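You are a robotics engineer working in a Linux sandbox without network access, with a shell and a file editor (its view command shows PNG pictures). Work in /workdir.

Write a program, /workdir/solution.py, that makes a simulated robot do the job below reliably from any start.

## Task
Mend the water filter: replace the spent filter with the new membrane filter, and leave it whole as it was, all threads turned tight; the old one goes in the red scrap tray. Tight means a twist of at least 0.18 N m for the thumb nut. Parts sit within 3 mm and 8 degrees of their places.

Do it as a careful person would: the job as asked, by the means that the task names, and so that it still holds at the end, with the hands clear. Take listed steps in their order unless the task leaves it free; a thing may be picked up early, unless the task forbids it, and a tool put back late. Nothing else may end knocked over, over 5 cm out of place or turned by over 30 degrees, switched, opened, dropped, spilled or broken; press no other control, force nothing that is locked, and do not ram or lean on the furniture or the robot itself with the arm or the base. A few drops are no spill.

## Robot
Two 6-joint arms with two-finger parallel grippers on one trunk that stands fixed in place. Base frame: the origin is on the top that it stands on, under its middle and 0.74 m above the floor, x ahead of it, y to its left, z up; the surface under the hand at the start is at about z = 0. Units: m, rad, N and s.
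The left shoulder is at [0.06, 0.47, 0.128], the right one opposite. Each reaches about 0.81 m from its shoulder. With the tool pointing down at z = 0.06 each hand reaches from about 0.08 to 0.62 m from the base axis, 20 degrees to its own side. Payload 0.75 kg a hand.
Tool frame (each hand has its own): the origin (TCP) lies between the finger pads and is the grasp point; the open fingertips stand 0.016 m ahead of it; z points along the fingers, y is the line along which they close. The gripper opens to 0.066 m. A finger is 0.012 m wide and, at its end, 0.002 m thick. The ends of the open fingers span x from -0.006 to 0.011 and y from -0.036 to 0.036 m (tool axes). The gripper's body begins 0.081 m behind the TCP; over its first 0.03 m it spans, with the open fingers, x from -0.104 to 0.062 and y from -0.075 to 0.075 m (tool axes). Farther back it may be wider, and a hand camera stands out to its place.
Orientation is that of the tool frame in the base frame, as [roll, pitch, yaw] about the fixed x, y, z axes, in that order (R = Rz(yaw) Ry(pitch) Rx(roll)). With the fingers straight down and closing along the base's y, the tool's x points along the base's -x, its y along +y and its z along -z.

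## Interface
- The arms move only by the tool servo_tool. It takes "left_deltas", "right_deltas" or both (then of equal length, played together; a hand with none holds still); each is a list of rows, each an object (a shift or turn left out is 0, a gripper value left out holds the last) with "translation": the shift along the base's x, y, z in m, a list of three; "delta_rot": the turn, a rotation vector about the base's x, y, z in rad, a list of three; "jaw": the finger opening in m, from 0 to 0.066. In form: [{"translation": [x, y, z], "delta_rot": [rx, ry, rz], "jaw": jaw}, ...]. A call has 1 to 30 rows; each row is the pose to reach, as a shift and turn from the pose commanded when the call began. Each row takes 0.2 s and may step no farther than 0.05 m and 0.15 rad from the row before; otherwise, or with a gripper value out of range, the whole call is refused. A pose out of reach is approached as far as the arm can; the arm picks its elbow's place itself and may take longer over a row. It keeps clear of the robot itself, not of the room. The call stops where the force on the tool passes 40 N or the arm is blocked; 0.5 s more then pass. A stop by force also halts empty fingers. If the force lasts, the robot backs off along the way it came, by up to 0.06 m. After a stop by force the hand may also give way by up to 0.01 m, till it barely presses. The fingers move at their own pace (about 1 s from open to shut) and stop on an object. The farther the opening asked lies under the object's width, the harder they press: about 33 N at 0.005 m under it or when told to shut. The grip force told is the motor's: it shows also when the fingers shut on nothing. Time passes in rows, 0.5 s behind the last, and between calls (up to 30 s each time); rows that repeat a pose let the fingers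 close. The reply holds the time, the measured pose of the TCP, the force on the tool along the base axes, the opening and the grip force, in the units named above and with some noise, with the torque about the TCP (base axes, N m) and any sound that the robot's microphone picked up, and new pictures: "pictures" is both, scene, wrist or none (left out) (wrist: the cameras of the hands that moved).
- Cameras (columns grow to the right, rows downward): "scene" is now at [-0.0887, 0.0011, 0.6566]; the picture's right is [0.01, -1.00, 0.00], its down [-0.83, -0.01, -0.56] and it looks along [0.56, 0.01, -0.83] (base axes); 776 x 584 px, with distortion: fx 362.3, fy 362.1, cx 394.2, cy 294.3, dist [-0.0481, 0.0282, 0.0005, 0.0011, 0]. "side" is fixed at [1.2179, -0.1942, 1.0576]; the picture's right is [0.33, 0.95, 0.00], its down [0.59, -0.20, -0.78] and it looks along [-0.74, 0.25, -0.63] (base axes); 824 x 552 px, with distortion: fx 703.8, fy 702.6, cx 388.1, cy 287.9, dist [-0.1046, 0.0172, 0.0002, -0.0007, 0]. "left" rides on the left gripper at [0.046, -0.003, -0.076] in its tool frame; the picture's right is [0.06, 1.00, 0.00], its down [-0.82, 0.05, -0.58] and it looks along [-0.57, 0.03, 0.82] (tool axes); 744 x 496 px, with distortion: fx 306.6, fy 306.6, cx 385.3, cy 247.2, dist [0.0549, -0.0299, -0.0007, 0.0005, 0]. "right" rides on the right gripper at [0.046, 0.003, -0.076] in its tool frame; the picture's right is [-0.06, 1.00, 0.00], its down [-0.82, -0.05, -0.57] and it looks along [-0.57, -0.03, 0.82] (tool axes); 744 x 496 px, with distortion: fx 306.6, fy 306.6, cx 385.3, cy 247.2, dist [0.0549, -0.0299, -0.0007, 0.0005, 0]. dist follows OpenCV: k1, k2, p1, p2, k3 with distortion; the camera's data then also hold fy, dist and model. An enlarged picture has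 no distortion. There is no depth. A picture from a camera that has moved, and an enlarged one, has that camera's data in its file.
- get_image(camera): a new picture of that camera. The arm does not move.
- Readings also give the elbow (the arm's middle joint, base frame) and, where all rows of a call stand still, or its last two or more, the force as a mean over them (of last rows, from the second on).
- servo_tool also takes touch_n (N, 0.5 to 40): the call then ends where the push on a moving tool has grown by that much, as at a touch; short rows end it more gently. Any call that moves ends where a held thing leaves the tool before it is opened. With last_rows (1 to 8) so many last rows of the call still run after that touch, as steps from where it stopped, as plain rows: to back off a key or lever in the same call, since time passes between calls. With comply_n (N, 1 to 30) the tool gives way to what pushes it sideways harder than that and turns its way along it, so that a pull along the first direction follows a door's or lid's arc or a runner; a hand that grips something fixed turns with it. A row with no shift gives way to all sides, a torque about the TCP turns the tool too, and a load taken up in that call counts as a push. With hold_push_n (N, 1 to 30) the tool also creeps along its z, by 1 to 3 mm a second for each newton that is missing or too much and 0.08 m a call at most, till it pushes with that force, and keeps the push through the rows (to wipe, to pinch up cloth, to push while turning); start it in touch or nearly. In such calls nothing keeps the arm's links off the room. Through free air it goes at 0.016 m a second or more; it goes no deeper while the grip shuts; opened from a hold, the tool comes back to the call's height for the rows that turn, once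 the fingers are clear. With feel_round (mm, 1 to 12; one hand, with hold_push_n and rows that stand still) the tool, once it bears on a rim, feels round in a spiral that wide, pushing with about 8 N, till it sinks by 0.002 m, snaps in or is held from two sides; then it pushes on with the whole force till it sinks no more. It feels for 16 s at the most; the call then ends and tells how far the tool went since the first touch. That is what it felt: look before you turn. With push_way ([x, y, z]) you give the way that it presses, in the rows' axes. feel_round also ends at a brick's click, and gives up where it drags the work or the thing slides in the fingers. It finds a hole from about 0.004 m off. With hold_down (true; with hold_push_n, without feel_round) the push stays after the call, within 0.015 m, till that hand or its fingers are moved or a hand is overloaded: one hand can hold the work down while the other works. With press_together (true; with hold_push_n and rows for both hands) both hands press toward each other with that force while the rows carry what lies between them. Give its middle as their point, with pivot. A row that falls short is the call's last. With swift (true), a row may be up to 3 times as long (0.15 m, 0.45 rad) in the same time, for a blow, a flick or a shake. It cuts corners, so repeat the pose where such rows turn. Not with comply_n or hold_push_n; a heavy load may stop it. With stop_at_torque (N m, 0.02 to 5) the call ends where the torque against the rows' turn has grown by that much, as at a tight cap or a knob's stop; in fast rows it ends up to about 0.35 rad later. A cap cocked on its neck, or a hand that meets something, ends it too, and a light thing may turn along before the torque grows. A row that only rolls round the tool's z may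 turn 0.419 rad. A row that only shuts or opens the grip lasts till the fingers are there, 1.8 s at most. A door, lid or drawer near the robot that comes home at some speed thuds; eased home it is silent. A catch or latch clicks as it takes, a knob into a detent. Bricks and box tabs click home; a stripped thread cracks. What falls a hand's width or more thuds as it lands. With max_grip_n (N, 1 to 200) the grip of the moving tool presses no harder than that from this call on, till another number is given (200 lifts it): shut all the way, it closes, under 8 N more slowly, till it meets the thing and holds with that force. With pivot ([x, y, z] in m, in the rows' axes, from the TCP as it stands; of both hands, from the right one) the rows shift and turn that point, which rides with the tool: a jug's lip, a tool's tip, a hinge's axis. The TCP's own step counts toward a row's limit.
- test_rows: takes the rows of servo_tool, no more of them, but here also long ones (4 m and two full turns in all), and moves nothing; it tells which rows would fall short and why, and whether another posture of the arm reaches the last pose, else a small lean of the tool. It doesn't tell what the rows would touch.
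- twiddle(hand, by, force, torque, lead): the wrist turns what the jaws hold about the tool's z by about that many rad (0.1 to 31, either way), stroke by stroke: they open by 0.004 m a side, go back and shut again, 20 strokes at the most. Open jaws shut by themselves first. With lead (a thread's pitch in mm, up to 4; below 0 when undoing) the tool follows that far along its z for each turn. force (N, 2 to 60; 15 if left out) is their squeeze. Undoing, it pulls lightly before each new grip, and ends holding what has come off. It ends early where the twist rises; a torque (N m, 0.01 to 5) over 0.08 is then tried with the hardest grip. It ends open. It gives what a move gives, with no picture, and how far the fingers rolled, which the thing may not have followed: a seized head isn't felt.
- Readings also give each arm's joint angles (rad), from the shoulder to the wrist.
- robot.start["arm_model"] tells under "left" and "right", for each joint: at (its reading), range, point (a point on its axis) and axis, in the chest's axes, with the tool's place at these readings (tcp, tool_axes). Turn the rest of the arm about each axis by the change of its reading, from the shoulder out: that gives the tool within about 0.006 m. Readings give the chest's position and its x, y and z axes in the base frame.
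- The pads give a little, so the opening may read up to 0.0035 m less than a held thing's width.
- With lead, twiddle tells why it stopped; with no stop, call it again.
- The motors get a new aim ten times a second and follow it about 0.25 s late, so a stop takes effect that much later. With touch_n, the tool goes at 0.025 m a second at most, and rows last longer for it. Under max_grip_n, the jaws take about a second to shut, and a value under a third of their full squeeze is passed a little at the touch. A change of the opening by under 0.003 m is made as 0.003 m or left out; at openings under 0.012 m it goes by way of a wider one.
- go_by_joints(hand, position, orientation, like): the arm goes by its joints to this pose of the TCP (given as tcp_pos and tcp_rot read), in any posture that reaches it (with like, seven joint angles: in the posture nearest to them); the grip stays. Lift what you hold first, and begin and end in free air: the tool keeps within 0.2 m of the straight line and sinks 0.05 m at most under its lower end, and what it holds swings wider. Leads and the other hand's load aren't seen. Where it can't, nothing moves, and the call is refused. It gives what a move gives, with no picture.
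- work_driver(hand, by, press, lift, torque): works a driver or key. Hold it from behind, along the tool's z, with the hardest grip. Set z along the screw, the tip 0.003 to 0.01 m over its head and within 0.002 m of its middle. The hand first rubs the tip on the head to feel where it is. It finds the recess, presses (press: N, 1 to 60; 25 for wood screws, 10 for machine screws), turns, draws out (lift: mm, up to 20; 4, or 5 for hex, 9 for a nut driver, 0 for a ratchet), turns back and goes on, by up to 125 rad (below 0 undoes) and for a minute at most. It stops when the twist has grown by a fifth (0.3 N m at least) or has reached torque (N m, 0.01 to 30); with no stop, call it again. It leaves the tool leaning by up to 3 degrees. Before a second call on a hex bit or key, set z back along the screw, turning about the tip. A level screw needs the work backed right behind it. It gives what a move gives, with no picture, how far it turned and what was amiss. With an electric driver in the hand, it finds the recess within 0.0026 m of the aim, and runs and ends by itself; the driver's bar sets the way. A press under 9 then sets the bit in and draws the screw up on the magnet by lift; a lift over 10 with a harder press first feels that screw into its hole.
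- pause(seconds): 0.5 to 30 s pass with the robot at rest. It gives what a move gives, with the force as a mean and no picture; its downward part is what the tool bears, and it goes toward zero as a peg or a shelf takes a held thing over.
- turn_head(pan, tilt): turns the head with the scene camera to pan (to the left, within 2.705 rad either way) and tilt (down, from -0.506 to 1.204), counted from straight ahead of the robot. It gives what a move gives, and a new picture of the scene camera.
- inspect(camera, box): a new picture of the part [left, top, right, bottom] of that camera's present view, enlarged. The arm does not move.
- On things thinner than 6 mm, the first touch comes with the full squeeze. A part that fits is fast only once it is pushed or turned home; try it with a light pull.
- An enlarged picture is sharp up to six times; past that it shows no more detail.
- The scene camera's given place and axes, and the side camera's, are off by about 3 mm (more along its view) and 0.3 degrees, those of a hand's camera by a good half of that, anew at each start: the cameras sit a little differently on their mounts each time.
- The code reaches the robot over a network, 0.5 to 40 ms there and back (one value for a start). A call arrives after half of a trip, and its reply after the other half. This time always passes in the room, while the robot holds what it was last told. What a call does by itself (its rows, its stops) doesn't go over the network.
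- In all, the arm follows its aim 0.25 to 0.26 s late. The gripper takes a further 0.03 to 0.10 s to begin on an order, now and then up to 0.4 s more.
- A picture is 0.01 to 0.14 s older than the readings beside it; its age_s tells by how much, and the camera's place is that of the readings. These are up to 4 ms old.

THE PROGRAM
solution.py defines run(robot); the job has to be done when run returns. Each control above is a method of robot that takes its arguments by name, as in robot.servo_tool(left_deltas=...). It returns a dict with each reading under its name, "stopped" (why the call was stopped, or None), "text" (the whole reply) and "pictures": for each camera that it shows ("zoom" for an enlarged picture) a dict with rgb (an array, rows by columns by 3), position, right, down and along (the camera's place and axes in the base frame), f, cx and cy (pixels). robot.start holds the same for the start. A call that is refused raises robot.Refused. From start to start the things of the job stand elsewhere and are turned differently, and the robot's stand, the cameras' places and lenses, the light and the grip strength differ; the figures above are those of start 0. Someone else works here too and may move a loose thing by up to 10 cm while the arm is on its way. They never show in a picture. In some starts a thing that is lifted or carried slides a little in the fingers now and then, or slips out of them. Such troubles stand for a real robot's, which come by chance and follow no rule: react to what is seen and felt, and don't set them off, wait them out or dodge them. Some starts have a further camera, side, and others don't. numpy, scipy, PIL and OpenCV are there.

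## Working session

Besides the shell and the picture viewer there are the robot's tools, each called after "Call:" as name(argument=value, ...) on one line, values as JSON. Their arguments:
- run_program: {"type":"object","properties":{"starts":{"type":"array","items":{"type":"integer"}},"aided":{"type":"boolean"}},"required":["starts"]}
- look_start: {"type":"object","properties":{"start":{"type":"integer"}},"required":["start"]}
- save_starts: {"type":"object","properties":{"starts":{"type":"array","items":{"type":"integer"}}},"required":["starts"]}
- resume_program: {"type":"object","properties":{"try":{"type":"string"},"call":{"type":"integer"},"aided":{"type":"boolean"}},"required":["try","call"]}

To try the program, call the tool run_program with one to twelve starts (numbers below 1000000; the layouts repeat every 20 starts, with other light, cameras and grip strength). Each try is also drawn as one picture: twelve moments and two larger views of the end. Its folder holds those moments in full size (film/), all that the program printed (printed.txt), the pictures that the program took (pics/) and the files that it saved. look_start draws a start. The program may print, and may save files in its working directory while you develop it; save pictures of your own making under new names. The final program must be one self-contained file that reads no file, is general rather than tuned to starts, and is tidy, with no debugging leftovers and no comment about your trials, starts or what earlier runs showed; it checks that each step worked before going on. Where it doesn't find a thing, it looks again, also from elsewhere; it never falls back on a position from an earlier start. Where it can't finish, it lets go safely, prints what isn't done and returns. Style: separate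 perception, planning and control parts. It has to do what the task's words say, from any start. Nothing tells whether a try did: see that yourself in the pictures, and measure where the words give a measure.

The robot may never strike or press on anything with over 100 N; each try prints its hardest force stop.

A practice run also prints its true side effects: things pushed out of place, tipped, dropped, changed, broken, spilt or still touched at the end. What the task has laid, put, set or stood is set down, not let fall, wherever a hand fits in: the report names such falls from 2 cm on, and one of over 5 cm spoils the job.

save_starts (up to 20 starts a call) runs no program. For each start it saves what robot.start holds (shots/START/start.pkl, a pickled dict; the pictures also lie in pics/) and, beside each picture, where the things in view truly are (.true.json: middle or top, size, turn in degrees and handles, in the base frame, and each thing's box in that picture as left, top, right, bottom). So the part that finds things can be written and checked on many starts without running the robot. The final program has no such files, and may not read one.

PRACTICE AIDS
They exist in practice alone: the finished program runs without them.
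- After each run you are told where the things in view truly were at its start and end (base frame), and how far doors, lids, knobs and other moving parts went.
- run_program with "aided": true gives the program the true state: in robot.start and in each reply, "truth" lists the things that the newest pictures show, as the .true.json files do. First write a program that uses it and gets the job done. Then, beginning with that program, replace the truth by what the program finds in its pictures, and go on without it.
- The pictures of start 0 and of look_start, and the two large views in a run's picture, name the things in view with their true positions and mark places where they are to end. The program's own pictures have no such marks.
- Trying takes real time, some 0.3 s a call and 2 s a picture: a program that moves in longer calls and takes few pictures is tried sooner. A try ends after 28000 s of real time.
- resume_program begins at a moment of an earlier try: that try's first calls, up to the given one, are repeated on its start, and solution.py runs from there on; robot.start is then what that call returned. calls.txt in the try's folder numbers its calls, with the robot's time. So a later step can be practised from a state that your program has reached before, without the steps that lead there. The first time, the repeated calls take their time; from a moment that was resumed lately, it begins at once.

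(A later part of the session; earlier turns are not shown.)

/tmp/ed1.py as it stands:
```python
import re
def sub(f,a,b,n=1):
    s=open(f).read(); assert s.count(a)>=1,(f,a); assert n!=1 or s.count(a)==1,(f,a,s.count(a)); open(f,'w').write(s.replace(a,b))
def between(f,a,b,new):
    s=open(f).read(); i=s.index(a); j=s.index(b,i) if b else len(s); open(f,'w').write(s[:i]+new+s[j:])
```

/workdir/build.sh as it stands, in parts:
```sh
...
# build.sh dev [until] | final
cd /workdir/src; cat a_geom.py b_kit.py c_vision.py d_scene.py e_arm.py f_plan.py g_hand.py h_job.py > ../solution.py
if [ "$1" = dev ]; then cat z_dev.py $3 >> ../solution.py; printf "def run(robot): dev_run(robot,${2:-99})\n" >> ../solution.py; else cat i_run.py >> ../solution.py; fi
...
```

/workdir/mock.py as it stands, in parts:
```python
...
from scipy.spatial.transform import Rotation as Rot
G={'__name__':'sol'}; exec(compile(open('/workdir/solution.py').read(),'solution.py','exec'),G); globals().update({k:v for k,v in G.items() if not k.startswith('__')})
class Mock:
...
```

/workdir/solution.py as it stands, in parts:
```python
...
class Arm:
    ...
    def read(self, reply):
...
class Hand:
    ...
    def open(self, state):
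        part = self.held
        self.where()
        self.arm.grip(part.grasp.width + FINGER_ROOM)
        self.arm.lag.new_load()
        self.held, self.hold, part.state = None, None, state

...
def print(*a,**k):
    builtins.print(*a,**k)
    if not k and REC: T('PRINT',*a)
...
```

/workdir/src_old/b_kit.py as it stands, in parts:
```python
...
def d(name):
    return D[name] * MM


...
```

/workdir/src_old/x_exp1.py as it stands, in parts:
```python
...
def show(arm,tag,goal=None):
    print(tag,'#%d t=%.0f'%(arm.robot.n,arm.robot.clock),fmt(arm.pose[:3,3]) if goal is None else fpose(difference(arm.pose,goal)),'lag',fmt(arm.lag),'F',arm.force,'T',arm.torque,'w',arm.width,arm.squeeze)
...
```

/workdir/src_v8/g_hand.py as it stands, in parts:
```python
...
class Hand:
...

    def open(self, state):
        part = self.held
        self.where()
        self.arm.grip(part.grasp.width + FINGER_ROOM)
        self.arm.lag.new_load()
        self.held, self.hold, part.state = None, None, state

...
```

```bash
cd /workdir; ./build.sh final; wc solution.py; awk 'length>120{print FILENAME": "FNR": "length}' solution.py; python3 - <<'E'
import ast,re,collections
src=open('/workdir/solution.py').read(); tree=ast.parse(src)
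words=collections.Counter(re.findall(r'[A-Za-z_]\w*',re.sub(r'""".*?"""|#.*','',src,flags=0)))
defs=set()
for n in ast.walk(tree):
    if isinstance(n,(ast.FunctionDef,ast.ClassDef)): defs.add(n.name)
    if isinstance(n,ast.Name) and isinstance(n.ctx,ast.Store): defs.add(n.id)
    if isinstance(n,ast.Attribute) and isinstance(n.ctx,ast.Store): defs.add(n.attr)
    if isinstance(n,ast.alias): defs.add((n.asname or n.name).split('.')[0])
print([d for d in defs if words[d]<2 and not d.startswith('__')])
# locals assigned but never read
for f in ast.walk(tree):
    if isinstance(f,ast.FunctionDef):
        st={n.id for n in ast.walk(f) if isinstance(n,ast.Name) and isinstance(n.ctx,ast.Store)}|{a.arg for a in f.args.args}
        ld={n.id for n in ast.walk(f) if isinstance(n,ast.Name) and isinstance(n.ctx,ast.Load)}
        un=st-ld-{'_','self'}
        if un: print(f.name,un)
print(re.findall(r'open\(|truth|pickle|start \d|trial\b.*#',src))
E
cat src/a_geom.py
```

```text
  2429  13720 118903 solution.py
['run']
edges {'eye'}
['open(', 'open(', 'open(', 'open(', 'open(', 'open(']
import collections
import copy
import itertools

import cv2
import numpy as np
from scipy.optimize import linear_sum_assignment
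from scipy.spatial import ConvexHull
from scipy.spatial.transform import Rotation

# ======================================================================================
# Geometry: poses are 4 x 4 matrices, lengths are metres, angles radians
# ======================================================================================

MM = 0.001
DEG = np.pi / 180
EX, EY, EZ = np.eye(3)


def turn(vector):
    return cv2.Rodrigues(np.asarray(vector, float).reshape(3, 1))[0]


def turn_vector(matrix):
    return Rotation.from_matrix(matrix).as_rotvec()


def pose(position=(0, 0, 0), rotation=None):
    result = np.eye(4)
    result[:3, 3] = position
    if rotation is not None:
        result[:3, :3] = rotation
    return result


def inverse(p):
    return pose(-p[:3, :3].T @ p[:3, 3], p[:3, :3].T)


def tidied(p):
    """The pose with rounding errors taken out of its rotation."""
    rotation = p[:3, :3]
    return pose(p[:3, 3], rotation @ (3 * np.eye(3) - rotation.T @ rotation) / 2)


def apply(p, points):
    return np.asarray(points, float) @ p[:3, :3].T + p[:3, 3]


def shifted(p, shift):
    return pose(p[:3, 3] + shift, p[:3, :3])


def nudged(p, step):
    """The pose after a shift (step[:3]) and a turn about its origin (step[3:]), in outer axes."""
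    return pose(p[:3, 3] + step[:3], turn(step[3:]) @ p[:3, :3])


def difference(goal, p):
    """The step for which nudged(p, step) is the goal."""
    return np.r_[goal[:3, 3] - p[:3, 3], turn_vector(goal[:3, :3] @ p[:3, :3].T)]


def norm(vectors):
    return np.sqrt(np.sum(np.square(vectors), axis=-1))


def unit(vectors):
    return vectors / np.maximum(norm(vectors), 1e-12)[..., None]


def angle_between(a, b):
    return float(np.arccos(np.clip(unit(a) @ unit(b), -1, 1)))


def wrapped(angle):
    return (angle + np.pi) % (2 * np.pi) - np.pi


def yaw_of(p):
    return float(np.arctan2(p[1, 0] - p[0, 1], p[0, 0] + p[1, 1]))


def upright(position, yaw=0.0):
    return pose(position, turn(EZ * yaw))


def raised(p, height):
    return shifted(p, EZ * height)


def grid(*axes):
    return np.stack(np.meshgrid(*axes), -1).reshape(-1, len(axes))


# ======================================================================================
# Solids: they give points along their edges, can be hit by rays, and tell their distance
# ======================================================================================

EDGE_STEP = 1.0 * MM


def line_samples(a, b):
    count = max(2, int(norm(b - a) / EDGE_STEP))
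    along = (np.arange(count) + 0.5)[:, None] / count
    return a + along * (b - a), np.tile((b - a) / count, (count, 1))


def join_samples(samples):
    if not samples:
        return np.zeros((0, 3)), np.zeros((0, 3))
    return np.vstack([s[0] for s in samples]), np.vstack([s[1] for s in samples])


class Hull:
    """The convex hull of some corners. Without 'traced' it only hides what is behind it."""

    label = None

    def __init__(self, corners, material, traced=True):
        self.corners = np.array(corners, float)
        self.material = material
        hull = ConvexHull(self.corners)
        self.faces = hull.simplices
        self.planes = np.unique(np.round(hull.equations, 8), axis=0)
        self.middle = (self.corners.min(0) + self.corners.max(0)) / 2
        self.radius = norm(self.corners - self.middle).max()
        creases = set()
        for face, others in enumerate(hull.neighbors if traced else []):
            for other in others:
                if hull.equations[face, :3] @ hull.equations[other, :3] < 0.999:
                    creases.add(tuple(sorted(set(hull.simplices[face]) & set(hull.simplices[other]))))
        self.creases = join_samples([line_samples(*self.corners[list(c)]) for c in sorted(creases)])

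    def edges(self, eye):
        return self.creases

    def hit(self, eye, rays):
        slope = self.planes[:, :3] @ rays.T
        gap = -(self.planes[:, :3] @ eye + self.planes[:, 3])[:, None]
        reach = gap / np.where(np.abs(slope) < 1e-12, 1e-12, slope)
        enter = np.where(slope < 0, reach, -np.inf).max(0)
        leave = np.where(slope >= 0, reach, np.inf).min(0)
        return np.where((enter < leave) & (enter > 0), enter, np.inf)

    def distance(self, points):
        return (points @ self.planes[:, :3].T + self.planes[:, 3]).max(-1)

    def skin(self, step=0.01):
        """Points on the surface, about a step apart."""
        points = []
        for a, b, c in self.corners[self.faces]:
            count = int(np.ceil(max(norm(a - b), norm(b - c), norm(c - a)) / step))
            u, v = grid(*[np.linspace(0, 1, count + 1)] * 2).T
            points.append((a + np.outer(u, b - a) + np.outer(v, c - a))[u + v < 1.001])
        points = np.vstack(points)
        return np.vstack([self.corners, points[np.unique(np.round(points / step), axis=0, return_index=True)[1]]])


def block(size_x, size_y, low, high, material, at=(0, 0), traced=True):
    corners = [(at[0] + sx * size_x / 2, at[1] + sy * size_y / 2, z)
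               for sx in (-1, 1) for sy in (-1, 1) for z in (low, high)]
    return Hull(corners, material, traced)


class Round:
    """A solid of revolution about the z axis of its frame, given by (radius, height) pairs.
    Between the two heights of 'label' it may have any colour."""

    def __init__(self, profile, material, frame=None, traced=True, label=None):
        self.profile = np.array(profile, float)
        self.material, self.label = material, label
        self.frame = np.eye(4) if frame is None else frame
        self.back = inverse(self.frame)
        self.traced = traced
        low, high = self.profile[0, 1], self.profile[-1, 1]
        self.middle = apply(self.frame, [0, 0, (low + high) / 2])
        self.radius = np.hypot(self.profile[:, 0].max(), (high - low) / 2)
        self.bands = [(r0, z0, z1, (r1 - r0) / (z1 - z0))
                      for (r0, z0), (r1, z1) in zip(self.profile, self.profile[1:]) if z1 > z0]
        rims = []
        for radius, z in self.profile if traced else []:
            count = max(40, int(2 * np.pi * radius / EDGE_STEP))
            angles = np.arange(count) * 2 * np.pi / count
            cos, sin = radius * np.cos(angles), radius * np.sin(angles)
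            rims.append((np.c_[cos, sin, np.full(count, z)], np.c_[-sin, cos, 0 * cos] * 2 * np.pi / count))
        self.rims = join_samples(rims)

    def edges(self, eye):
        x, y, z = apply(self.back, eye)
        samples = [self.rims]
        for r0, z0, z1, slope in self.bands if self.traced else []:
            ratio = (r0 + slope * (z - z0)) / max(np.hypot(x, y), 1e-9)
            for side in (-1, 1) if abs(ratio) < 1 else ():
                angle = np.arctan2(y, x) + side * np.arccos(ratio)
                out = np.array([np.cos(angle), np.sin(angle), 0])
                samples.append(line_samples(r0 * out + z0 * EZ, (r0 + slope * (z1 - z0)) * out + z1 * EZ))
        points, steps = join_samples(samples)
        return apply(self.frame, points), steps @ self.frame[:3, :3].T

    def hit(self, eye, rays):
        ex, ey, ez = apply(self.back, eye)
        dx, dy, dz = (rays @ self.frame[:3, :3]).T
        dz = np.where(np.abs(dz) < 1e-9, 1e-9, dz)
        best = np.full(len(rays), np.inf)
        for r0, z0, z1, slope in self.bands:
            level = r0 + slope * (ez - z0)
            a = dx * dx + dy * dy - (slope * dz) ** 2
            a = np.where(np.abs(a) < 1e-12, 1e-12, a)
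            b = ex * dx + ey * dy - level * slope * dz
            square = b * b - a * (ex * ex + ey * ey - level * level)
            reach = (-b - np.sqrt(np.maximum(square, 0))) / a
            z = ez + reach * dz
            best = np.where((square > 0) & (z >= z0) & (z <= z1) & (reach > 0) & (reach < best), reach, best)
            for z, radius in ((z0, r0), (z1, r0 + slope * (z1 - z0))):
                reach = (z - ez) / dz
                inside = (ex + reach * dx) ** 2 + (ey + reach * dy) ** 2 <= radius * radius
                best = np.where(inside & (reach > 0) & (reach < best), reach, best)
        return best

    def distance(self, points):
        x, y, z = apply(self.back, points).T
        aside = np.hypot(x, y) - self.profile[:, 0].max()
        beyond = np.maximum(self.profile[0, 1] - z, z - self.profile[-1, 1])
        return np.where((aside > 0) & (beyond > 0), np.hypot(aside, beyond), np.maximum(aside, beyond))

    def skin(self, step=0.01):
        radius, low, high = self.profile[:, 0].max(), self.profile[0, 1], self.profile[-1, 1]
        angle, z = grid(np.arange(12) * np.pi / 6, np.linspace(low, high, 2 + int((high - low) / step))).T
        return apply(self.frame, np.c_[radius * np.cos(angle), radius * np.sin(angle), z])


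class Body:
    """Solids that move as one."""

    def __init__(self, name, solids, place=None):
        self.name = name
        self.solids = solids
        self.place = np.eye(4) if place is None else place

    def distance(self, points):
        local = apply(inverse(self.place), points)
        return np.min([solid.distance(local) for solid in self.solids], axis=0)

    def skin(self, step=0.01):
        return np.vstack([solid.skin(step) for solid in self.solids])
```

```bash
cd /workdir/src; grep -n "\.open(\|def open" *.py; sed -i 's/\.open(/.let_go(/; s/def open(self, state)/def let_go(self, state)/' g_hand.py h_job.py; python3 - <<'E'
exec(open('/tmp/ed1.py').read())
sub('a_geom.py','import collections\n','''"""Mends the water filter: takes the pipe links, the thumb nuts and the clamp bar off, puts the spent
filter in the scrap tray, sets the new one in, and builds everything up again with the nuts tight.

Perception fits models of the kit to the edges in the pictures. Planning picks grips, free ways and
places to put parts down. Control steers the soft arms by what the hand cameras show. The job, at the
end of the file, strings the steps together, checks each one and takes it up again after a trouble.
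"""

import collections
''')
sub('g_hand.py','''    def let_go(self, state):
''','''    def let_go(self, state):
        """Opens the fingers, and notes in what state that leaves the part."""
''')
E
grep -n "open(" a_geom.py b_kit.py c_vision.py d_scene.py e_arm.py f_plan.py g_hand.py h_job.py i_run.py; cd ..; export OMP_NUM_THREADS=1; ./build.sh dev 99; python3 mock.py 3 2>&1 | tail -3; ./build.sh final; rm -rf src_v9; cp -r src src_v9; cp solution.py v/final_v9.py; tail -15 solution.py
```

```text
g_hand.py:160:            self.open(LOST)
g_hand.py:215:    def open(self, state):
g_hand.py:282:        self.open(state)
g_hand.py:336:                self.open(FITTED if self.holds else LOST)
h_job.py:251:                hand.open(FITTED)
h_job.py:301:            hand.open(FITTED)
The left thumb nut is tight: 0.42 N m.
calls 767 clock 1018.1000000000533 real 30
3 pictures 151 min elbow 0.63 leans ['10', '10', '15', '15', '10', '10']
                try:
                    action()
                except Trouble as trouble:
                    print(f"While letting go: {trouble}.")


def run(robot):
    job = Job(robot)
    steps = job.steps()
    for number, step in enumerate(steps):
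        if not job.perform(*step):
            job.give_up()
            print("Not done: " + "; ".join(text for text, _, _ in steps[number:]) + ".")
            return
    print("The water filter is mended.")
```

Call:
run_program(starts=[120,121,122,123,124,125,126,127,128,129,130,131], aided=false)

```text
start 120: the program ran to its end; ended at 1004 s after 721 calls; force stops 0; side effects: none; picture: runs/021_start120/film.png
truly, at the start (base frame, m): sediment filter middle [0.32, 0.09, 0.098], turned -90.0 degrees; carbon filter middle [0.32, 0.027, 0.098], turned -90.0 degrees; new membrane filter middle [0.31, -0.265, 0.084], turned -90.0 degrees; polishing filter middle [0.32, -0.099, 0.098], turned -90.0 degrees; clamp bar middle [0.32, -0.005, 0.153], turned -90.0 degrees; thumb nut middle [0.32, 0.145, 0.166], turned -90.0 degrees; pipe link middle [0.32, 0.058, 0.175], turned -90.0 degrees; thumb nut middle [0.32, -0.155, 0.166], turned -90.0 degrees; pipe link middle [0.32, -0.068, 0.175], turned -90.0 degrees; spent filter middle [0.32, -0.036, 0.098], turned -90.0 degrees; filter scrap top [0.31, 0.263, 0.013], turned -90.0 degrees; filter rack middle [0.32, -0.005, 0.093], turned -90.0 degrees; red scrap tray middle [0.31, 0.263, 0.027], turned -90.0 degrees; blue kit board middle [0.31, -0.005, 0.012], turned -90.0 degrees; filter leaflet middle [0.583, 0.344, 0.133], turned -91.0 degrees
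truly, at the end (base frame, m): sediment filter middle [0.322, 0.09, 0.098], turned -90.0 degrees; carbon filter middle [0.322, 0.027, 0.098], turned -90.0 degrees; new membrane filter middle [0.321, -0.037, 0.098], turned -92.0 degrees; polishing filter middle [0.322, -0.099, 0.098], turned -90.0 degrees; clamp bar middle [0.322, -0.006, 0.153], turned -90.0 degrees; thumb nut middle [0.322, 0.145, 0.166], turned -61.0 degrees; pipe link middle [0.322, 0.058, 0.175], turned -90.0 degrees; thumb nut middle [0.322, -0.155, 0.166], turned -163.0 degrees; pipe link middle [0.322, -0.068, 0.175], turned -89.0 degrees; spent filter middle [0.31, 0.265, 0.088], turned -90.0 degrees; filter scrap top [0.311, 0.263, 0.013], turned -90.0 degrees; red scrap tray middle [0.311, 0.263, 0.027], turned -90.0 degrees; filter leaflet middle [0.583, 0.344, 0.133], turned -91.0 degrees
The right thumb nut is tight: 0.33 N m.
The left thumb nut is tight: 0.35 N m.
The water filter is mended.

start 121: the program ran to its end; ended at 959 s after 694 calls; force stops 0; side effects: none; picture: runs/021_start121/film.png
truly, at the start (base frame, m): sediment filter middle [0.27, 0.09, 0.098], turned -90.0 degrees; carbon filter middle [0.27, 0.027, 0.098], turned -90.0 degrees; new membrane filter middle [0.26, -0.265, 0.084], turned -90.0 degrees; polishing filter middle [0.27, -0.099, 0.098], turned -90.0 degrees; clamp bar middle [0.27, -0.005, 0.153], turned -90.0 degrees; thumb nut middle [0.27, 0.145, 0.166], turned -90.0 degrees; pipe link middle [0.27, 0.058, 0.175], turned -90.0 degrees; thumb nut middle [0.27, -0.155, 0.166], turned -90.0 degrees; pipe link middle [0.27, -0.068, 0.175], turned -90.0 degrees; spent filter middle [0.27, -0.036, 0.098], turned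 -90.0 degrees; filter scrap top [0.26, 0.263, 0.013], turned -90.0 degrees; filter rack middle [0.27, -0.005, 0.093], turned -90.0 degrees; blue kit board middle [0.26, -0.005, 0.012], turned -90.0 degrees; red scrap tray middle [0.26, 0.263, 0.027], turned -90.0 degrees; filter leaflet middle [0.535, 0.318, 0.133], turned -91.0 degrees
truly, at the end (base frame, m): sediment filter middle [0.27, 0.09, 0.098], turned -90.0 degrees; carbon filter middle [0.27, 0.027, 0.098], turned -90.0 degrees; new membrane filter middle [0.27, -0.036, 0.098], turned -89.0 degrees; polishing filter middle [0.269, -0.099, 0.098], turned -90.0 degrees; clamp bar middle [0.269, -0.005, 0.153], turned -90.0 degrees; thumb nut middle [0.27, 0.146, 0.166], turned -73.0 degrees; pipe link middle [0.27, 0.059, 0.175], turned -90.0 degrees; thumb nut middle [0.269, -0.154, 0.166], turned -179.0 degrees; pipe link middle [0.269, -0.067, 0.175], turned -90.0 degrees; spent filter middle [0.259, 0.267, 0.088], turned -91.0 degrees; filter scrap top [0.26, 0.263, 0.013], turned -90.0 degrees; red scrap tray middle [0.26, 0.263, 0.027], turned -90.0 degrees; filter leaflet middle [0.535, 0.318, 0.133], turned -91.0 degrees
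The right thumb nut is tight: 0.35 N m.
The left thumb nut is tight: 0.34 N m.
The water filter is mended.

start 122: the program ran to its end; ended at 1001 s after 722 calls; force stops 0; side effects: none; picture: runs/021_start122/film.png
truly, at the start (base frame, m): sediment filter middle [0.32, 0.09, 0.098], turned -90.0 degrees; carbon filter middle [0.32, 0.027, 0.098], turned -90.0 degrees; new membrane filter middle [0.31, -0.265, 0.084], turned -90.0 degrees; polishing filter middle [0.32, -0.099, 0.098], turned -90.0 degrees; clamp bar middle [0.32, -0.005, 0.153], turned -90.0 degrees; thumb nut middle [0.32, 0.145, 0.166], turned -90.0 degrees; pipe link middle [0.32, 0.058, 0.175], turned -90.0 degrees; thumb nut middle [0.32, -0.155, 0.166], turned -90.0 degrees; pipe link middle [0.32, -0.068, 0.175], turned -90.0 degrees; spent filter middle [0.32, -0.036, 0.098], turned -90.0 degrees; filter scrap top [0.31, 0.263, 0.013], turned -90.0 degrees; filter rack middle [0.32, -0.005, 0.093], turned -90.0 degrees; blue kit board middle [0.31, -0.005, 0.012], turned -90.0 degrees; red scrap tray middle [0.31, 0.263, 0.027], turned -90.0 degrees; filter leaflet middle [0.565, 0.325, 0.133], turned -90.0 degrees
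truly, at the end (base frame, m): sediment filter middle [0.32, 0.09, 0.098], turned -91.0 degrees; carbon filter middle [0.319, 0.027, 0.098], turned -91.0 degrees; new membrane filter middle [0.319, -0.037, 0.098], turned -91.0 degrees; polishing filter middle [0.318, -0.099, 0.098], turned -91.0 degrees; clamp bar middle [0.319, -0.006, 0.153], turned -90.0 degrees; thumb nut middle [0.321, 0.145, 0.166], turned -61.0 degrees; pipe link middle [0.32, 0.058, 0.175], turned -91.0 degrees; thumb nut middle [0.318, -0.155, 0.166], turned 180.0 degrees; pipe link middle [0.319, -0.068, 0.175], turned -91.0 degrees; spent filter middle [0.309, 0.266, 0.088], turned -91.0 degrees; filter scrap top [0.31, 0.263, 0.013], turned -90.0 degrees; red scrap tray middle [0.31, 0.263, 0.027], turned -90.0 degrees; filter leaflet middle [0.565, 0.325, 0.133], turned -90.0 degrees
The right thumb nut is tight: 0.29 N m.
While trying to put the left thumb nut on: the left thumb nut is not seen in its place.
The left thumb nut is tight: 0.32 N m.
The water filter is mended.

start 123: the program ran to its end; ended at 1050 s after 761 calls; force stops 0; side effects: none; picture: runs/021_start123/film.png
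truly, at the start (base frame, m): sediment filter middle [0.32, 0.09, 0.098], turned -90.0 degrees; carbon filter middle [0.32, 0.027, 0.098], turned -90.0 degrees; new membrane filter middle [0.31, -0.265, 0.084], turned -90.0 degrees; polishing filter middle [0.32, -0.099, 0.098], turned -90.0 degrees; clamp bar middle [0.32, -0.005, 0.153], turned -90.0 degrees; thumb nut middle [0.32, 0.145, 0.166], turned -90.0 degrees; pipe link middle [0.32, 0.058, 0.175], turned -90.0 degrees; thumb nut middle [0.32, -0.155, 0.166], turned -90.0 degrees; pipe link middle [0.32, -0.068, 0.175], turned -90.0 degrees; spent filter middle [0.32, -0.036, 0.098], turned -90.0 degrees; filter scrap top [0.31, 0.263, 0.013], turned -90.0 degrees; filter rack middle [0.32, -0.005, 0.093], turned -90.0 degrees; blue kit board middle [0.31, -0.005, 0.012], turned -90.0 degrees; red scrap tray middle [0.31, 0.263, 0.027], turned -90.0 degrees; filter leaflet middle [0.576, 0.331, 0.133], turned -92.0 degrees
truly, at the end (base frame, m): sediment filter middle [0.32, 0.089, 0.098], turned -91.0 degrees; carbon filter middle [0.32, 0.026, 0.098], turned -91.0 degrees; new membrane filter middle [0.319, -0.037, 0.098], turned -89.0 degrees; polishing filter middle [0.318, -0.1, 0.098], turned -91.0 degrees; clamp bar middle [0.318, -0.006, 0.153], turned -91.0 degrees; thumb nut middle [0.321, 0.144, 0.166], turned -61.0 degrees; pipe link middle [0.32, 0.057, 0.175], turned -91.0 degrees; thumb nut middle [0.317, -0.155, 0.166], turned 179.0 degrees; pipe link middle [0.318, -0.068, 0.175], turned -91.0 degrees; spent filter middle [0.305, 0.267, 0.088], turned -91.0 degrees; filter scrap top [0.31, 0.263, 0.013], turned -90.0 degrees; red scrap tray middle [0.31, 0.263, 0.027], turned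 -90.0 degrees; filter leaflet middle [0.576, 0.331, 0.133], turned -92.0 degrees
While trying to lift the clamp bar off: the right arm was stopped in row 5 (right hand): the held thing left the tool; the commanded pose is now the measured one.
While trying to put the clamp bar back: the right arm was stopped in row 8 (right hand): the held thing left the tool; the commanded pose is now the measured one.
The right thumb nut is tight: 0.33 N m.
The left thumb nut is tight: 0.35 N m.
The water filter is mended.

start 124: the program ran to its end; ended at 1035 s after 723 calls; force stops 0; side effects: none; picture: runs/021_start124/film.png
truly, at the start (base frame, m): sediment filter middle [0.32, 0.04, 0.098], turned -90.0 degrees; carbon filter middle [0.32, -0.023, 0.098], turned -90.0 degrees; new membrane filter middle [0.31, -0.315, 0.084], turned -90.0 degrees; polishing filter middle [0.32, -0.149, 0.098], turned -90.0 degrees; clamp bar middle [0.32, -0.055, 0.153], turned -90.0 degrees; thumb nut middle [0.32, 0.095, 0.166], turned -90.0 degrees; pipe link middle [0.32, 0.008, 0.175], turned -90.0 degrees; thumb nut middle [0.32, -0.205, 0.166], turned -90.0 degrees; pipe link middle [0.32, -0.118, 0.175], turned -90.0 degrees; spent filter middle [0.32, -0.086, 0.098], turned -90.0 degrees; filter scrap top [0.31, 0.213, 0.013], turned -90.0 degrees; filter rack middle [0.32, -0.055, 0.093], turned -90.0 degrees; red scrap tray middle [0.31, 0.213, 0.027], turned -90.0 degrees; blue kit board middle [0.31, -0.055, 0.012], turned -90.0 degrees; filter leaflet middle [0.575, 0.299, 0.133], turned -88.0 degrees
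truly, at the end (base frame, m): sediment filter middle [0.321, 0.04, 0.098], turned -90.0 degrees; carbon filter middle [0.321, -0.023, 0.098], turned -90.0 degrees; new membrane filter middle [0.32, -0.087, 0.098], turned -90.0 degrees; polishing filter middle [0.321, -0.149, 0.098], turned -90.0 degrees; clamp bar middle [0.321, -0.054, 0.153], turned -90.0 degrees; thumb nut middle [0.321, 0.095, 0.166], turned -77.0 degrees; pipe link middle [0.321, 0.008, 0.175], turned -90.0 degrees; thumb nut middle [0.321, -0.205, 0.166], turned -171.0 degrees; pipe link middle [0.321, -0.118, 0.175], turned -90.0 degrees; spent filter middle [0.309, 0.213, 0.088], turned -91.0 degrees; filter scrap top [0.31, 0.213, 0.013], turned -90.0 degrees; red scrap tray middle [0.31, 0.213, 0.027], turned -90.0 degrees; filter leaflet middle [0.575, 0.299, 0.133], turned -88.0 degrees; filter rack middle [0.321, -0.055, 0.093], turned -90.0 degrees; blue kit board middle [0.31, -0.055, 0.012], turned -90.0 degrees
The right thumb nut is tight: 0.36 N m.
The left thumb nut is tight: 0.32 N m.
The water filter is mended.

start 125: the program ran to its end; ended at 1002 s after 709 calls; force stops 0; side effects: none; picture: runs/021_start125/film.png
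truly, at the start (base frame, m): sediment filter middle [0.32, 0.09, 0.098], turned -90.0 degrees; carbon filter middle [0.32, 0.027, 0.098], turned -90.0 degrees; new membrane filter middle [0.31, -0.265, 0.084], turned -90.0 degrees; polishing filter middle [0.32, -0.099, 0.098], turned -90.0 degrees; clamp bar middle [0.32, -0.005, 0.153], turned -90.0 degrees; thumb nut middle [0.32, 0.145, 0.166], turned -90.0 degrees; pipe link middle [0.32, 0.058, 0.175], turned -90.0 degrees; thumb nut middle [0.32, -0.155, 0.166], turned -90.0 degrees; pipe link middle [0.32, -0.068, 0.175], turned -90.0 degrees; spent filter middle [0.32, -0.036, 0.098], turned -90.0 degrees; filter scrap top [0.31, 0.263, 0.013], turned -90.0 degrees; filter rack middle [0.32, -0.005, 0.093], turned -90.0 degrees; blue kit board middle [0.31, -0.005, 0.012], turned -90.0 degrees; red scrap tray middle [0.31, 0.263, 0.027], turned -90.0 degrees; filter leaflet middle [0.574, 0.324, 0.133], turned -92.0 degrees
truly, at the end (base frame, m): sediment filter middle [0.321, 0.09, 0.098], turned -90.0 degrees; carbon filter middle [0.321, 0.027, 0.098], turned -90.0 degrees; new membrane filter middle [0.321, -0.037, 0.098], turned -90.0 degrees; polishing filter middle [0.321, -0.099, 0.098], turned -90.0 degrees; clamp bar middle [0.321, -0.006, 0.153], turned -90.0 degrees; thumb nut middle [0.321, 0.145, 0.166], turned -60.0 degrees; pipe link middle [0.321, 0.058, 0.175], turned -90.0 degrees; thumb nut middle [0.321, -0.155, 0.166], turned -170.0 degrees; pipe link middle [0.321, -0.068, 0.175], turned -90.0 degrees; spent filter middle [0.31, 0.266, 0.088], turned -90.0 degrees; filter scrap top [0.311, 0.263, 0.013], turned -90.0 degrees; red scrap tray middle [0.311, 0.263, 0.027],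 turned -90.0 degrees; filter leaflet middle [0.574, 0.324, 0.133], turned -92.0 degrees
The right thumb nut is tight: 0.36 N m.
The left thumb nut is tight: 0.35 N m.
While trying to push the left pipe link on: the left pipe link is not in the fingers.
The water filter is mended.

start 126: the program ran to its end; ended at 962 s after 695 calls; force stops 0; side effects: none; picture: runs/021_start126/film.png
truly, at the start (base frame, m): sediment filter middle [0.32, 0.09, 0.098], turned -90.0 degrees; carbon filter middle [0.32, 0.027, 0.098], turned -90.0 degrees; new membrane filter middle [0.31, -0.265, 0.084], turned -90.0 degrees; polishing filter middle [0.32, -0.099, 0.098], turned -90.0 degrees; clamp bar middle [0.32, -0.005, 0.153], turned -90.0 degrees; thumb nut middle [0.32, 0.145, 0.166], turned -90.0 degrees; pipe link middle [0.32, 0.058, 0.175], turned -90.0 degrees; thumb nut middle [0.32, -0.155, 0.166], turned -90.0 degrees; pipe link middle [0.32, -0.068, 0.175], turned -90.0 degrees; spent filter middle [0.32, -0.036, 0.098], turned -90.0 degrees; filter scrap top [0.31, 0.263, 0.013], turned -90.0 degrees; filter rack middle [0.32, -0.005, 0.093], turned -90.0 degrees; blue kit board middle [0.31, -0.005, 0.012], turned -90.0 degrees; red scrap tray middle [0.31, 0.263, 0.027], turned -90.0 degrees; filter leaflet middle [0.575, 0.345, 0.133], turned -93.0 degrees
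truly, at the end (base frame, m): sediment filter middle [0.32, 0.089, 0.098], turned -90.0 degrees; carbon filter middle [0.32, 0.026, 0.098], turned -90.0 degrees; new membrane filter middle [0.318, -0.037, 0.098], turned -91.0 degrees; polishing filter middle [0.319, -0.1, 0.098], turned -90.0 degrees; clamp bar middle [0.318, -0.006, 0.153], turned -90.0 degrees; thumb nut middle [0.32, 0.145, 0.166], turned -75.0 degrees; pipe link middle [0.32, 0.058, 0.175], turned -91.0 degrees; thumb nut middle [0.318, -0.155, 0.166], turned -177.0 degrees; pipe link middle [0.319, -0.068, 0.175], turned -90.0 degrees; spent filter middle [0.309, 0.264, 0.088], turned -90.0 degrees; filter scrap top [0.31, 0.263, 0.013], turned -90.0 degrees; red scrap tray middle [0.31, 0.263, 0.027], turned -90.0 degrees; filter leaflet middle [0.575, 0.345, 0.133], turned -93.0 degrees
The right thumb nut is tight: 0.35 N m.
The left thumb nut is tight: 0.33 N m.
The water filter is mended.

start 127: the program ran to its end; ended at 965 s after 695 calls; force stops 0; side effects: none; picture: runs/021_start127/film.png
truly, at the start (base frame, m): sediment filter middle [0.32, 0.09, 0.098], turned -90.0 degrees; carbon filter middle [0.32, 0.027, 0.098], turned -90.0 degrees; new membrane filter middle [0.31, -0.265, 0.084], turned -90.0 degrees; polishing filter middle [0.32, -0.099, 0.098], turned -90.0 degrees; clamp bar middle [0.32, -0.005, 0.153], turned -90.0 degrees; thumb nut middle [0.32, 0.145, 0.166], turned -90.0 degrees; pipe link middle [0.32, 0.058, 0.175], turned -90.0 degrees; thumb nut middle [0.32, -0.155, 0.166], turned -90.0 degrees; pipe link middle [0.32, -0.068, 0.175], turned -90.0 degrees; spent filter middle [0.32, -0.036, 0.098], turned -90.0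 degrees; filter scrap top [0.31, 0.263, 0.013], turned -90.0 degrees; filter rack middle [0.32, -0.005, 0.093], turned -90.0 degrees; blue kit board middle [0.31, -0.005, 0.012], turned -90.0 degrees; red scrap tray middle [0.31, 0.263, 0.027], turned -90.0 degrees; filter leaflet middle [0.568, 0.344, 0.133], turned -91.0 degrees
truly, at the end (base frame, m): sediment filter middle [0.324, 0.089, 0.098], turned -91.0 degrees; carbon filter middle [0.324, 0.026, 0.098], turned -91.0 degrees; new membrane filter middle [0.323, -0.038, 0.098], turned -91.0 degrees; polishing filter middle [0.322, -0.1, 0.098], turned -91.0 degrees; clamp bar middle [0.324, -0.007, 0.153], turned -91.0 degrees; thumb nut middle [0.325, 0.144, 0.166], turned -77.0 degrees; pipe link middle [0.324, 0.057, 0.175], turned -91.0 degrees; thumb nut middle [0.322, -0.156, 0.166], turned -178.0 degrees; pipe link middle [0.323, -0.069, 0.175], turned -90.0 degrees; spent filter middle [0.309, 0.264, 0.088], turned -91.0 degrees; filter scrap top [0.311, 0.263, 0.013], turned -90.0 degrees; red scrap tray middle [0.311, 0.263, 0.027], turned -90.0 degrees; filter leaflet middle [0.568, 0.344, 0.133], turned -91.0 degrees
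The right thumb nut is tight: 0.33 N m.
The left thumb nut is tight: 0.32 N m.
The water filter is mended.

start 128: the program ran to its end; ended at 963 s after 692 calls; force stops 0; side effects: none; picture: runs/021_start128/film.png
truly, at the start (base frame, m): sediment filter middle [0.32, 0.09, 0.098], turned -90.0 degrees; carbon filter middle [0.32, 0.027, 0.098], turned -90.0 degrees; new membrane filter middle [0.358, -0.29, 0.084], turned -23.0 degrees; polishing filter middle [0.32, -0.099, 0.098], turned -90.0 degrees; clamp bar middle [0.32, -0.005, 0.153], turned -90.0 degrees; thumb nut middle [0.32, 0.145, 0.166], turned -90.0 degrees; pipe link middle [0.32, 0.058, 0.175], turned -90.0 degrees; thumb nut middle [0.32, -0.155, 0.166], turned -90.0 degrees; pipe link middle [0.32, -0.068, 0.175], turned -90.0 degrees; spent filter middle [0.32, -0.036, 0.098], turned -90.0 degrees; filter scrap top [0.31, 0.263, 0.013], turned -90.0 degrees; filter rack middle [0.32, -0.005, 0.093], turned -90.0 degrees; red scrap tray middle [0.31, 0.263, 0.027], turned -90.0 degrees; blue kit board middle [0.31, -0.005, 0.012], turned -90.0 degrees; filter leaflet middle [0.581, 0.314, 0.133], turned -90.0 degrees
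truly, at the end (base frame, m): sediment filter middle [0.322, 0.089, 0.098], turned -90.0 degrees; carbon filter middle [0.321, 0.026, 0.098], turned -90.0 degrees; new membrane filter middle [0.321, -0.038, 0.098], turned -90.0 degrees; polishing filter middle [0.321, -0.101, 0.098], turned -90.0 degrees; clamp bar middle [0.322, -0.007, 0.153], turned -90.0 degrees; thumb nut middle [0.322, 0.144, 0.166], turned -60.0 degrees; pipe link middle [0.321, 0.057, 0.175], turned -90.0 degrees; thumb nut middle [0.321, -0.156, 0.166], turned 166.0 degrees; pipe link middle [0.321, -0.069, 0.175], turned -89.0 degrees; spent filter middle [0.309, 0.264, 0.088], turned -91.0 degrees; filter scrap top [0.31, 0.263, 0.013], turned -90.0 degrees; red scrap tray middle [0.31, 0.263, 0.027], turned -90.0 degrees; filter leaflet middle [0.581, 0.314, 0.133], turned -90.0 degrees
The right thumb nut is tight: 0.34 N m.
The left thumb nut is tight: 0.33 N m.
The water filter is mended.

start 129: the program ran to its end; ended at 977 s after 696 calls; force stops 1, the hardest at 40 N; side effects: none; picture: runs/021_start129/film.png
truly, at the start (base frame, m): sediment filter middle [0.32, 0.09, 0.098], turned -90.0 degrees; carbon filter middle [0.32, 0.027, 0.098], turned -90.0 degrees; new membrane filter middle [0.31, -0.265, 0.084], turned -90.0 degrees; polishing filter middle [0.32, -0.099, 0.098], turned -90.0 degrees; clamp bar middle [0.32, -0.005, 0.153], turned -90.0 degrees; thumb nut middle [0.32, 0.145, 0.166], turned -90.0 degrees; pipe link middle [0.32, 0.058, 0.175], turned -90.0 degrees; thumb nut middle [0.32, -0.155, 0.166], turned -90.0 degrees; pipe link middle [0.32, -0.068, 0.175], turned -90.0 degrees; spent filter middle [0.32, -0.036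, 0.098], turned -90.0 degrees; filter scrap top [0.31, 0.263, 0.013], turned -90.0 degrees; filter rack middle [0.32, -0.005, 0.093], turned -90.0 degrees; blue kit board middle [0.31, -0.005, 0.012], turned -90.0 degrees; red scrap tray middle [0.31, 0.263, 0.027], turned -90.0 degrees; filter leaflet middle [0.574, 0.324, 0.133], turned -89.0 degrees
truly, at the end (base frame, m): sediment filter middle [0.319, 0.09, 0.098], turned -90.0 degrees; carbon filter middle [0.318, 0.027, 0.098], turned -90.0 degrees; new membrane filter middle [0.319, -0.036, 0.098], turned -89.0 degrees; polishing filter middle [0.318, -0.099, 0.098], turned -90.0 degrees; clamp bar middle [0.318, -0.005, 0.153], turned -90.0 degrees; thumb nut middle [0.319, 0.146, 0.166], turned -76.0 degrees; pipe link middle [0.319, 0.059, 0.175], turned -90.0 degrees; thumb nut middle [0.318, -0.154, 0.166], turned -158.0 degrees; pipe link middle [0.318, -0.067, 0.175], turned -91.0 degrees; spent filter middle [0.309, 0.266, 0.088], turned -91.0 degrees; filter scrap top [0.31, 0.263, 0.013], turned -90.0 degrees; red scrap tray middle [0.31, 0.263, 0.027], turned -90.0 degrees; filter leaflet middle [0.574, 0.324, 0.133], turned -89.0 degrees
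The right thumb nut is tight: 0.31 N m.
The left thumb nut is tight: 0.35 N m.
While trying to push the left pipe link on: the left arm was stopped in row 3 (left hand): the force on the tool passed its limit at 40 N (the readings are from after the stop); the commanded pose is now the measured one.
The water filter is mended.

start 130: the program ran to its end; ended at 975 s after 698 calls; force stops 0; side effects: none; picture: runs/021_start130/film.png
truly, at the start (base frame, m): sediment filter middle [0.32, 0.09, 0.098], turned -90.0 degrees; carbon filter middle [0.32, 0.027, 0.098], turned -90.0 degrees; new membrane filter middle [0.31, -0.265, 0.084], turned -90.0 degrees; polishing filter middle [0.32, -0.099, 0.098], turned -90.0 degrees; clamp bar middle [0.32, -0.005, 0.153], turned -90.0 degrees; thumb nut middle [0.32, 0.145, 0.166], turned -90.0 degrees; pipe link middle [0.32, 0.058, 0.175], turned -90.0 degrees; thumb nut middle [0.32, -0.155, 0.166], turned -90.0 degrees; pipe link middle [0.32, -0.068, 0.175], turned -90.0 degrees; spent filter middle [0.32, -0.036, 0.098], turned -90.0 degrees; filter scrap top [0.31, 0.263, 0.013], turned -90.0 degrees; filter rack middle [0.32, -0.005, 0.093], turned -90.0 degrees; blue kit board middle [0.31, -0.005, 0.012], turned -90.0 degrees; red scrap tray middle [0.31, 0.263, 0.027], turned -90.0 degrees
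truly, at the end (base frame, m): sediment filter middle [0.322, 0.089, 0.098], turned -91.0 degrees; carbon filter middle [0.321, 0.026, 0.098], turned -91.0 degrees; new membrane filter middle [0.32, -0.038, 0.098], turned -90.0 degrees; polishing filter middle [0.32, -0.1, 0.098], turned -91.0 degrees; clamp bar middle [0.32, -0.006, 0.153], turned -91.0 degrees; thumb nut middle [0.322, 0.144, 0.166], turned -58.0 degrees; pipe link middle [0.322, 0.057, 0.175], turned -91.0 degrees; thumb nut middle [0.319, -0.156, 0.166], turned -170.0 degrees; pipe link middle [0.32, -0.069, 0.175], turned -90.0 degrees; spent filter middle [0.309, 0.263, 0.088], turned -90.0 degrees; filter scrap top [0.311, 0.263, 0.013], turned -90.0 degrees; red scrap tray middle [0.311, 0.263, 0.027], turned -90.0 degrees; filter leaflet middle [0.572, 0.347, 0.133], turned -89.0 degrees
The right thumb nut is tight: 0.33 N m.
The left thumb nut is tight: 0.32 N m.
The water filter is mended.

start 131: the program ran to its end; ended at 998 s after 717 calls; force stops 0; side effects: none; picture: runs/021_start131/film.png
truly, at the start (base frame, m): sediment filter middle [0.27, 0.09, 0.098], turned -90.0 degrees; carbon filter middle [0.27, 0.027, 0.098], turned -90.0 degrees; new membrane filter middle [0.301, -0.22, 0.084], turned -17.0 degrees; polishing filter middle [0.27, -0.099, 0.098], turned -90.0 degrees; clamp bar middle [0.27, -0.005, 0.153], turned -90.0 degrees; thumb nut middle [0.27, 0.145, 0.166], turned -90.0 degrees; pipe link middle [0.27, 0.058, 0.175], turned -90.0 degrees; thumb nut middle [0.27, -0.155, 0.166], turned -90.0 degrees; pipe link middle [0.27, -0.068, 0.175], turned -90.0 degrees; spent filter middle [0.27, -0.036, 0.098], turned -90.0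 degrees; filter scrap top [0.26, 0.263, 0.013], turned -90.0 degrees; filter rack middle [0.27, -0.005, 0.093], turned -90.0 degrees; blue kit board middle [0.26, -0.005, 0.012], turned -90.0 degrees; red scrap tray middle [0.26, 0.263, 0.027], turned -90.0 degrees; filter leaflet middle [0.521, 0.328, 0.133], turned -90.0 degrees
truly, at the end (base frame, m): sediment filter middle [0.268, 0.092, 0.098], turned -90.0 degrees; carbon filter middle [0.268, 0.029, 0.098], turned -90.0 degrees; new membrane filter middle [0.268, -0.035, 0.098], turned -91.0 degrees; polishing filter middle [0.269, -0.098, 0.098], turned -90.0 degrees; clamp bar middle [0.268, -0.004, 0.153], turned -89.0 degrees; thumb nut middle [0.268, 0.147, 0.166], turned -60.0 degrees; pipe link middle [0.268, 0.06, 0.175], turned -89.0 degrees; thumb nut middle [0.27, -0.153, 0.166], turned 177.0 degrees; pipe link middle [0.269, -0.066, 0.175], turned -88.0 degrees; spent filter middle [0.259, 0.264, 0.088], turned -89.0 degrees; filter scrap top [0.26, 0.263, 0.013], turned -90.0 degrees; red scrap tray middle [0.26, 0.263, 0.027], turned -90.0 degrees; filter leaflet middle [0.521, 0.328, 0.133], turned -90.0 degrees
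The right thumb nut is tight: 0.37 N m.
The left thumb nut is tight: 0.32 N m.
The water filter is mended.
```

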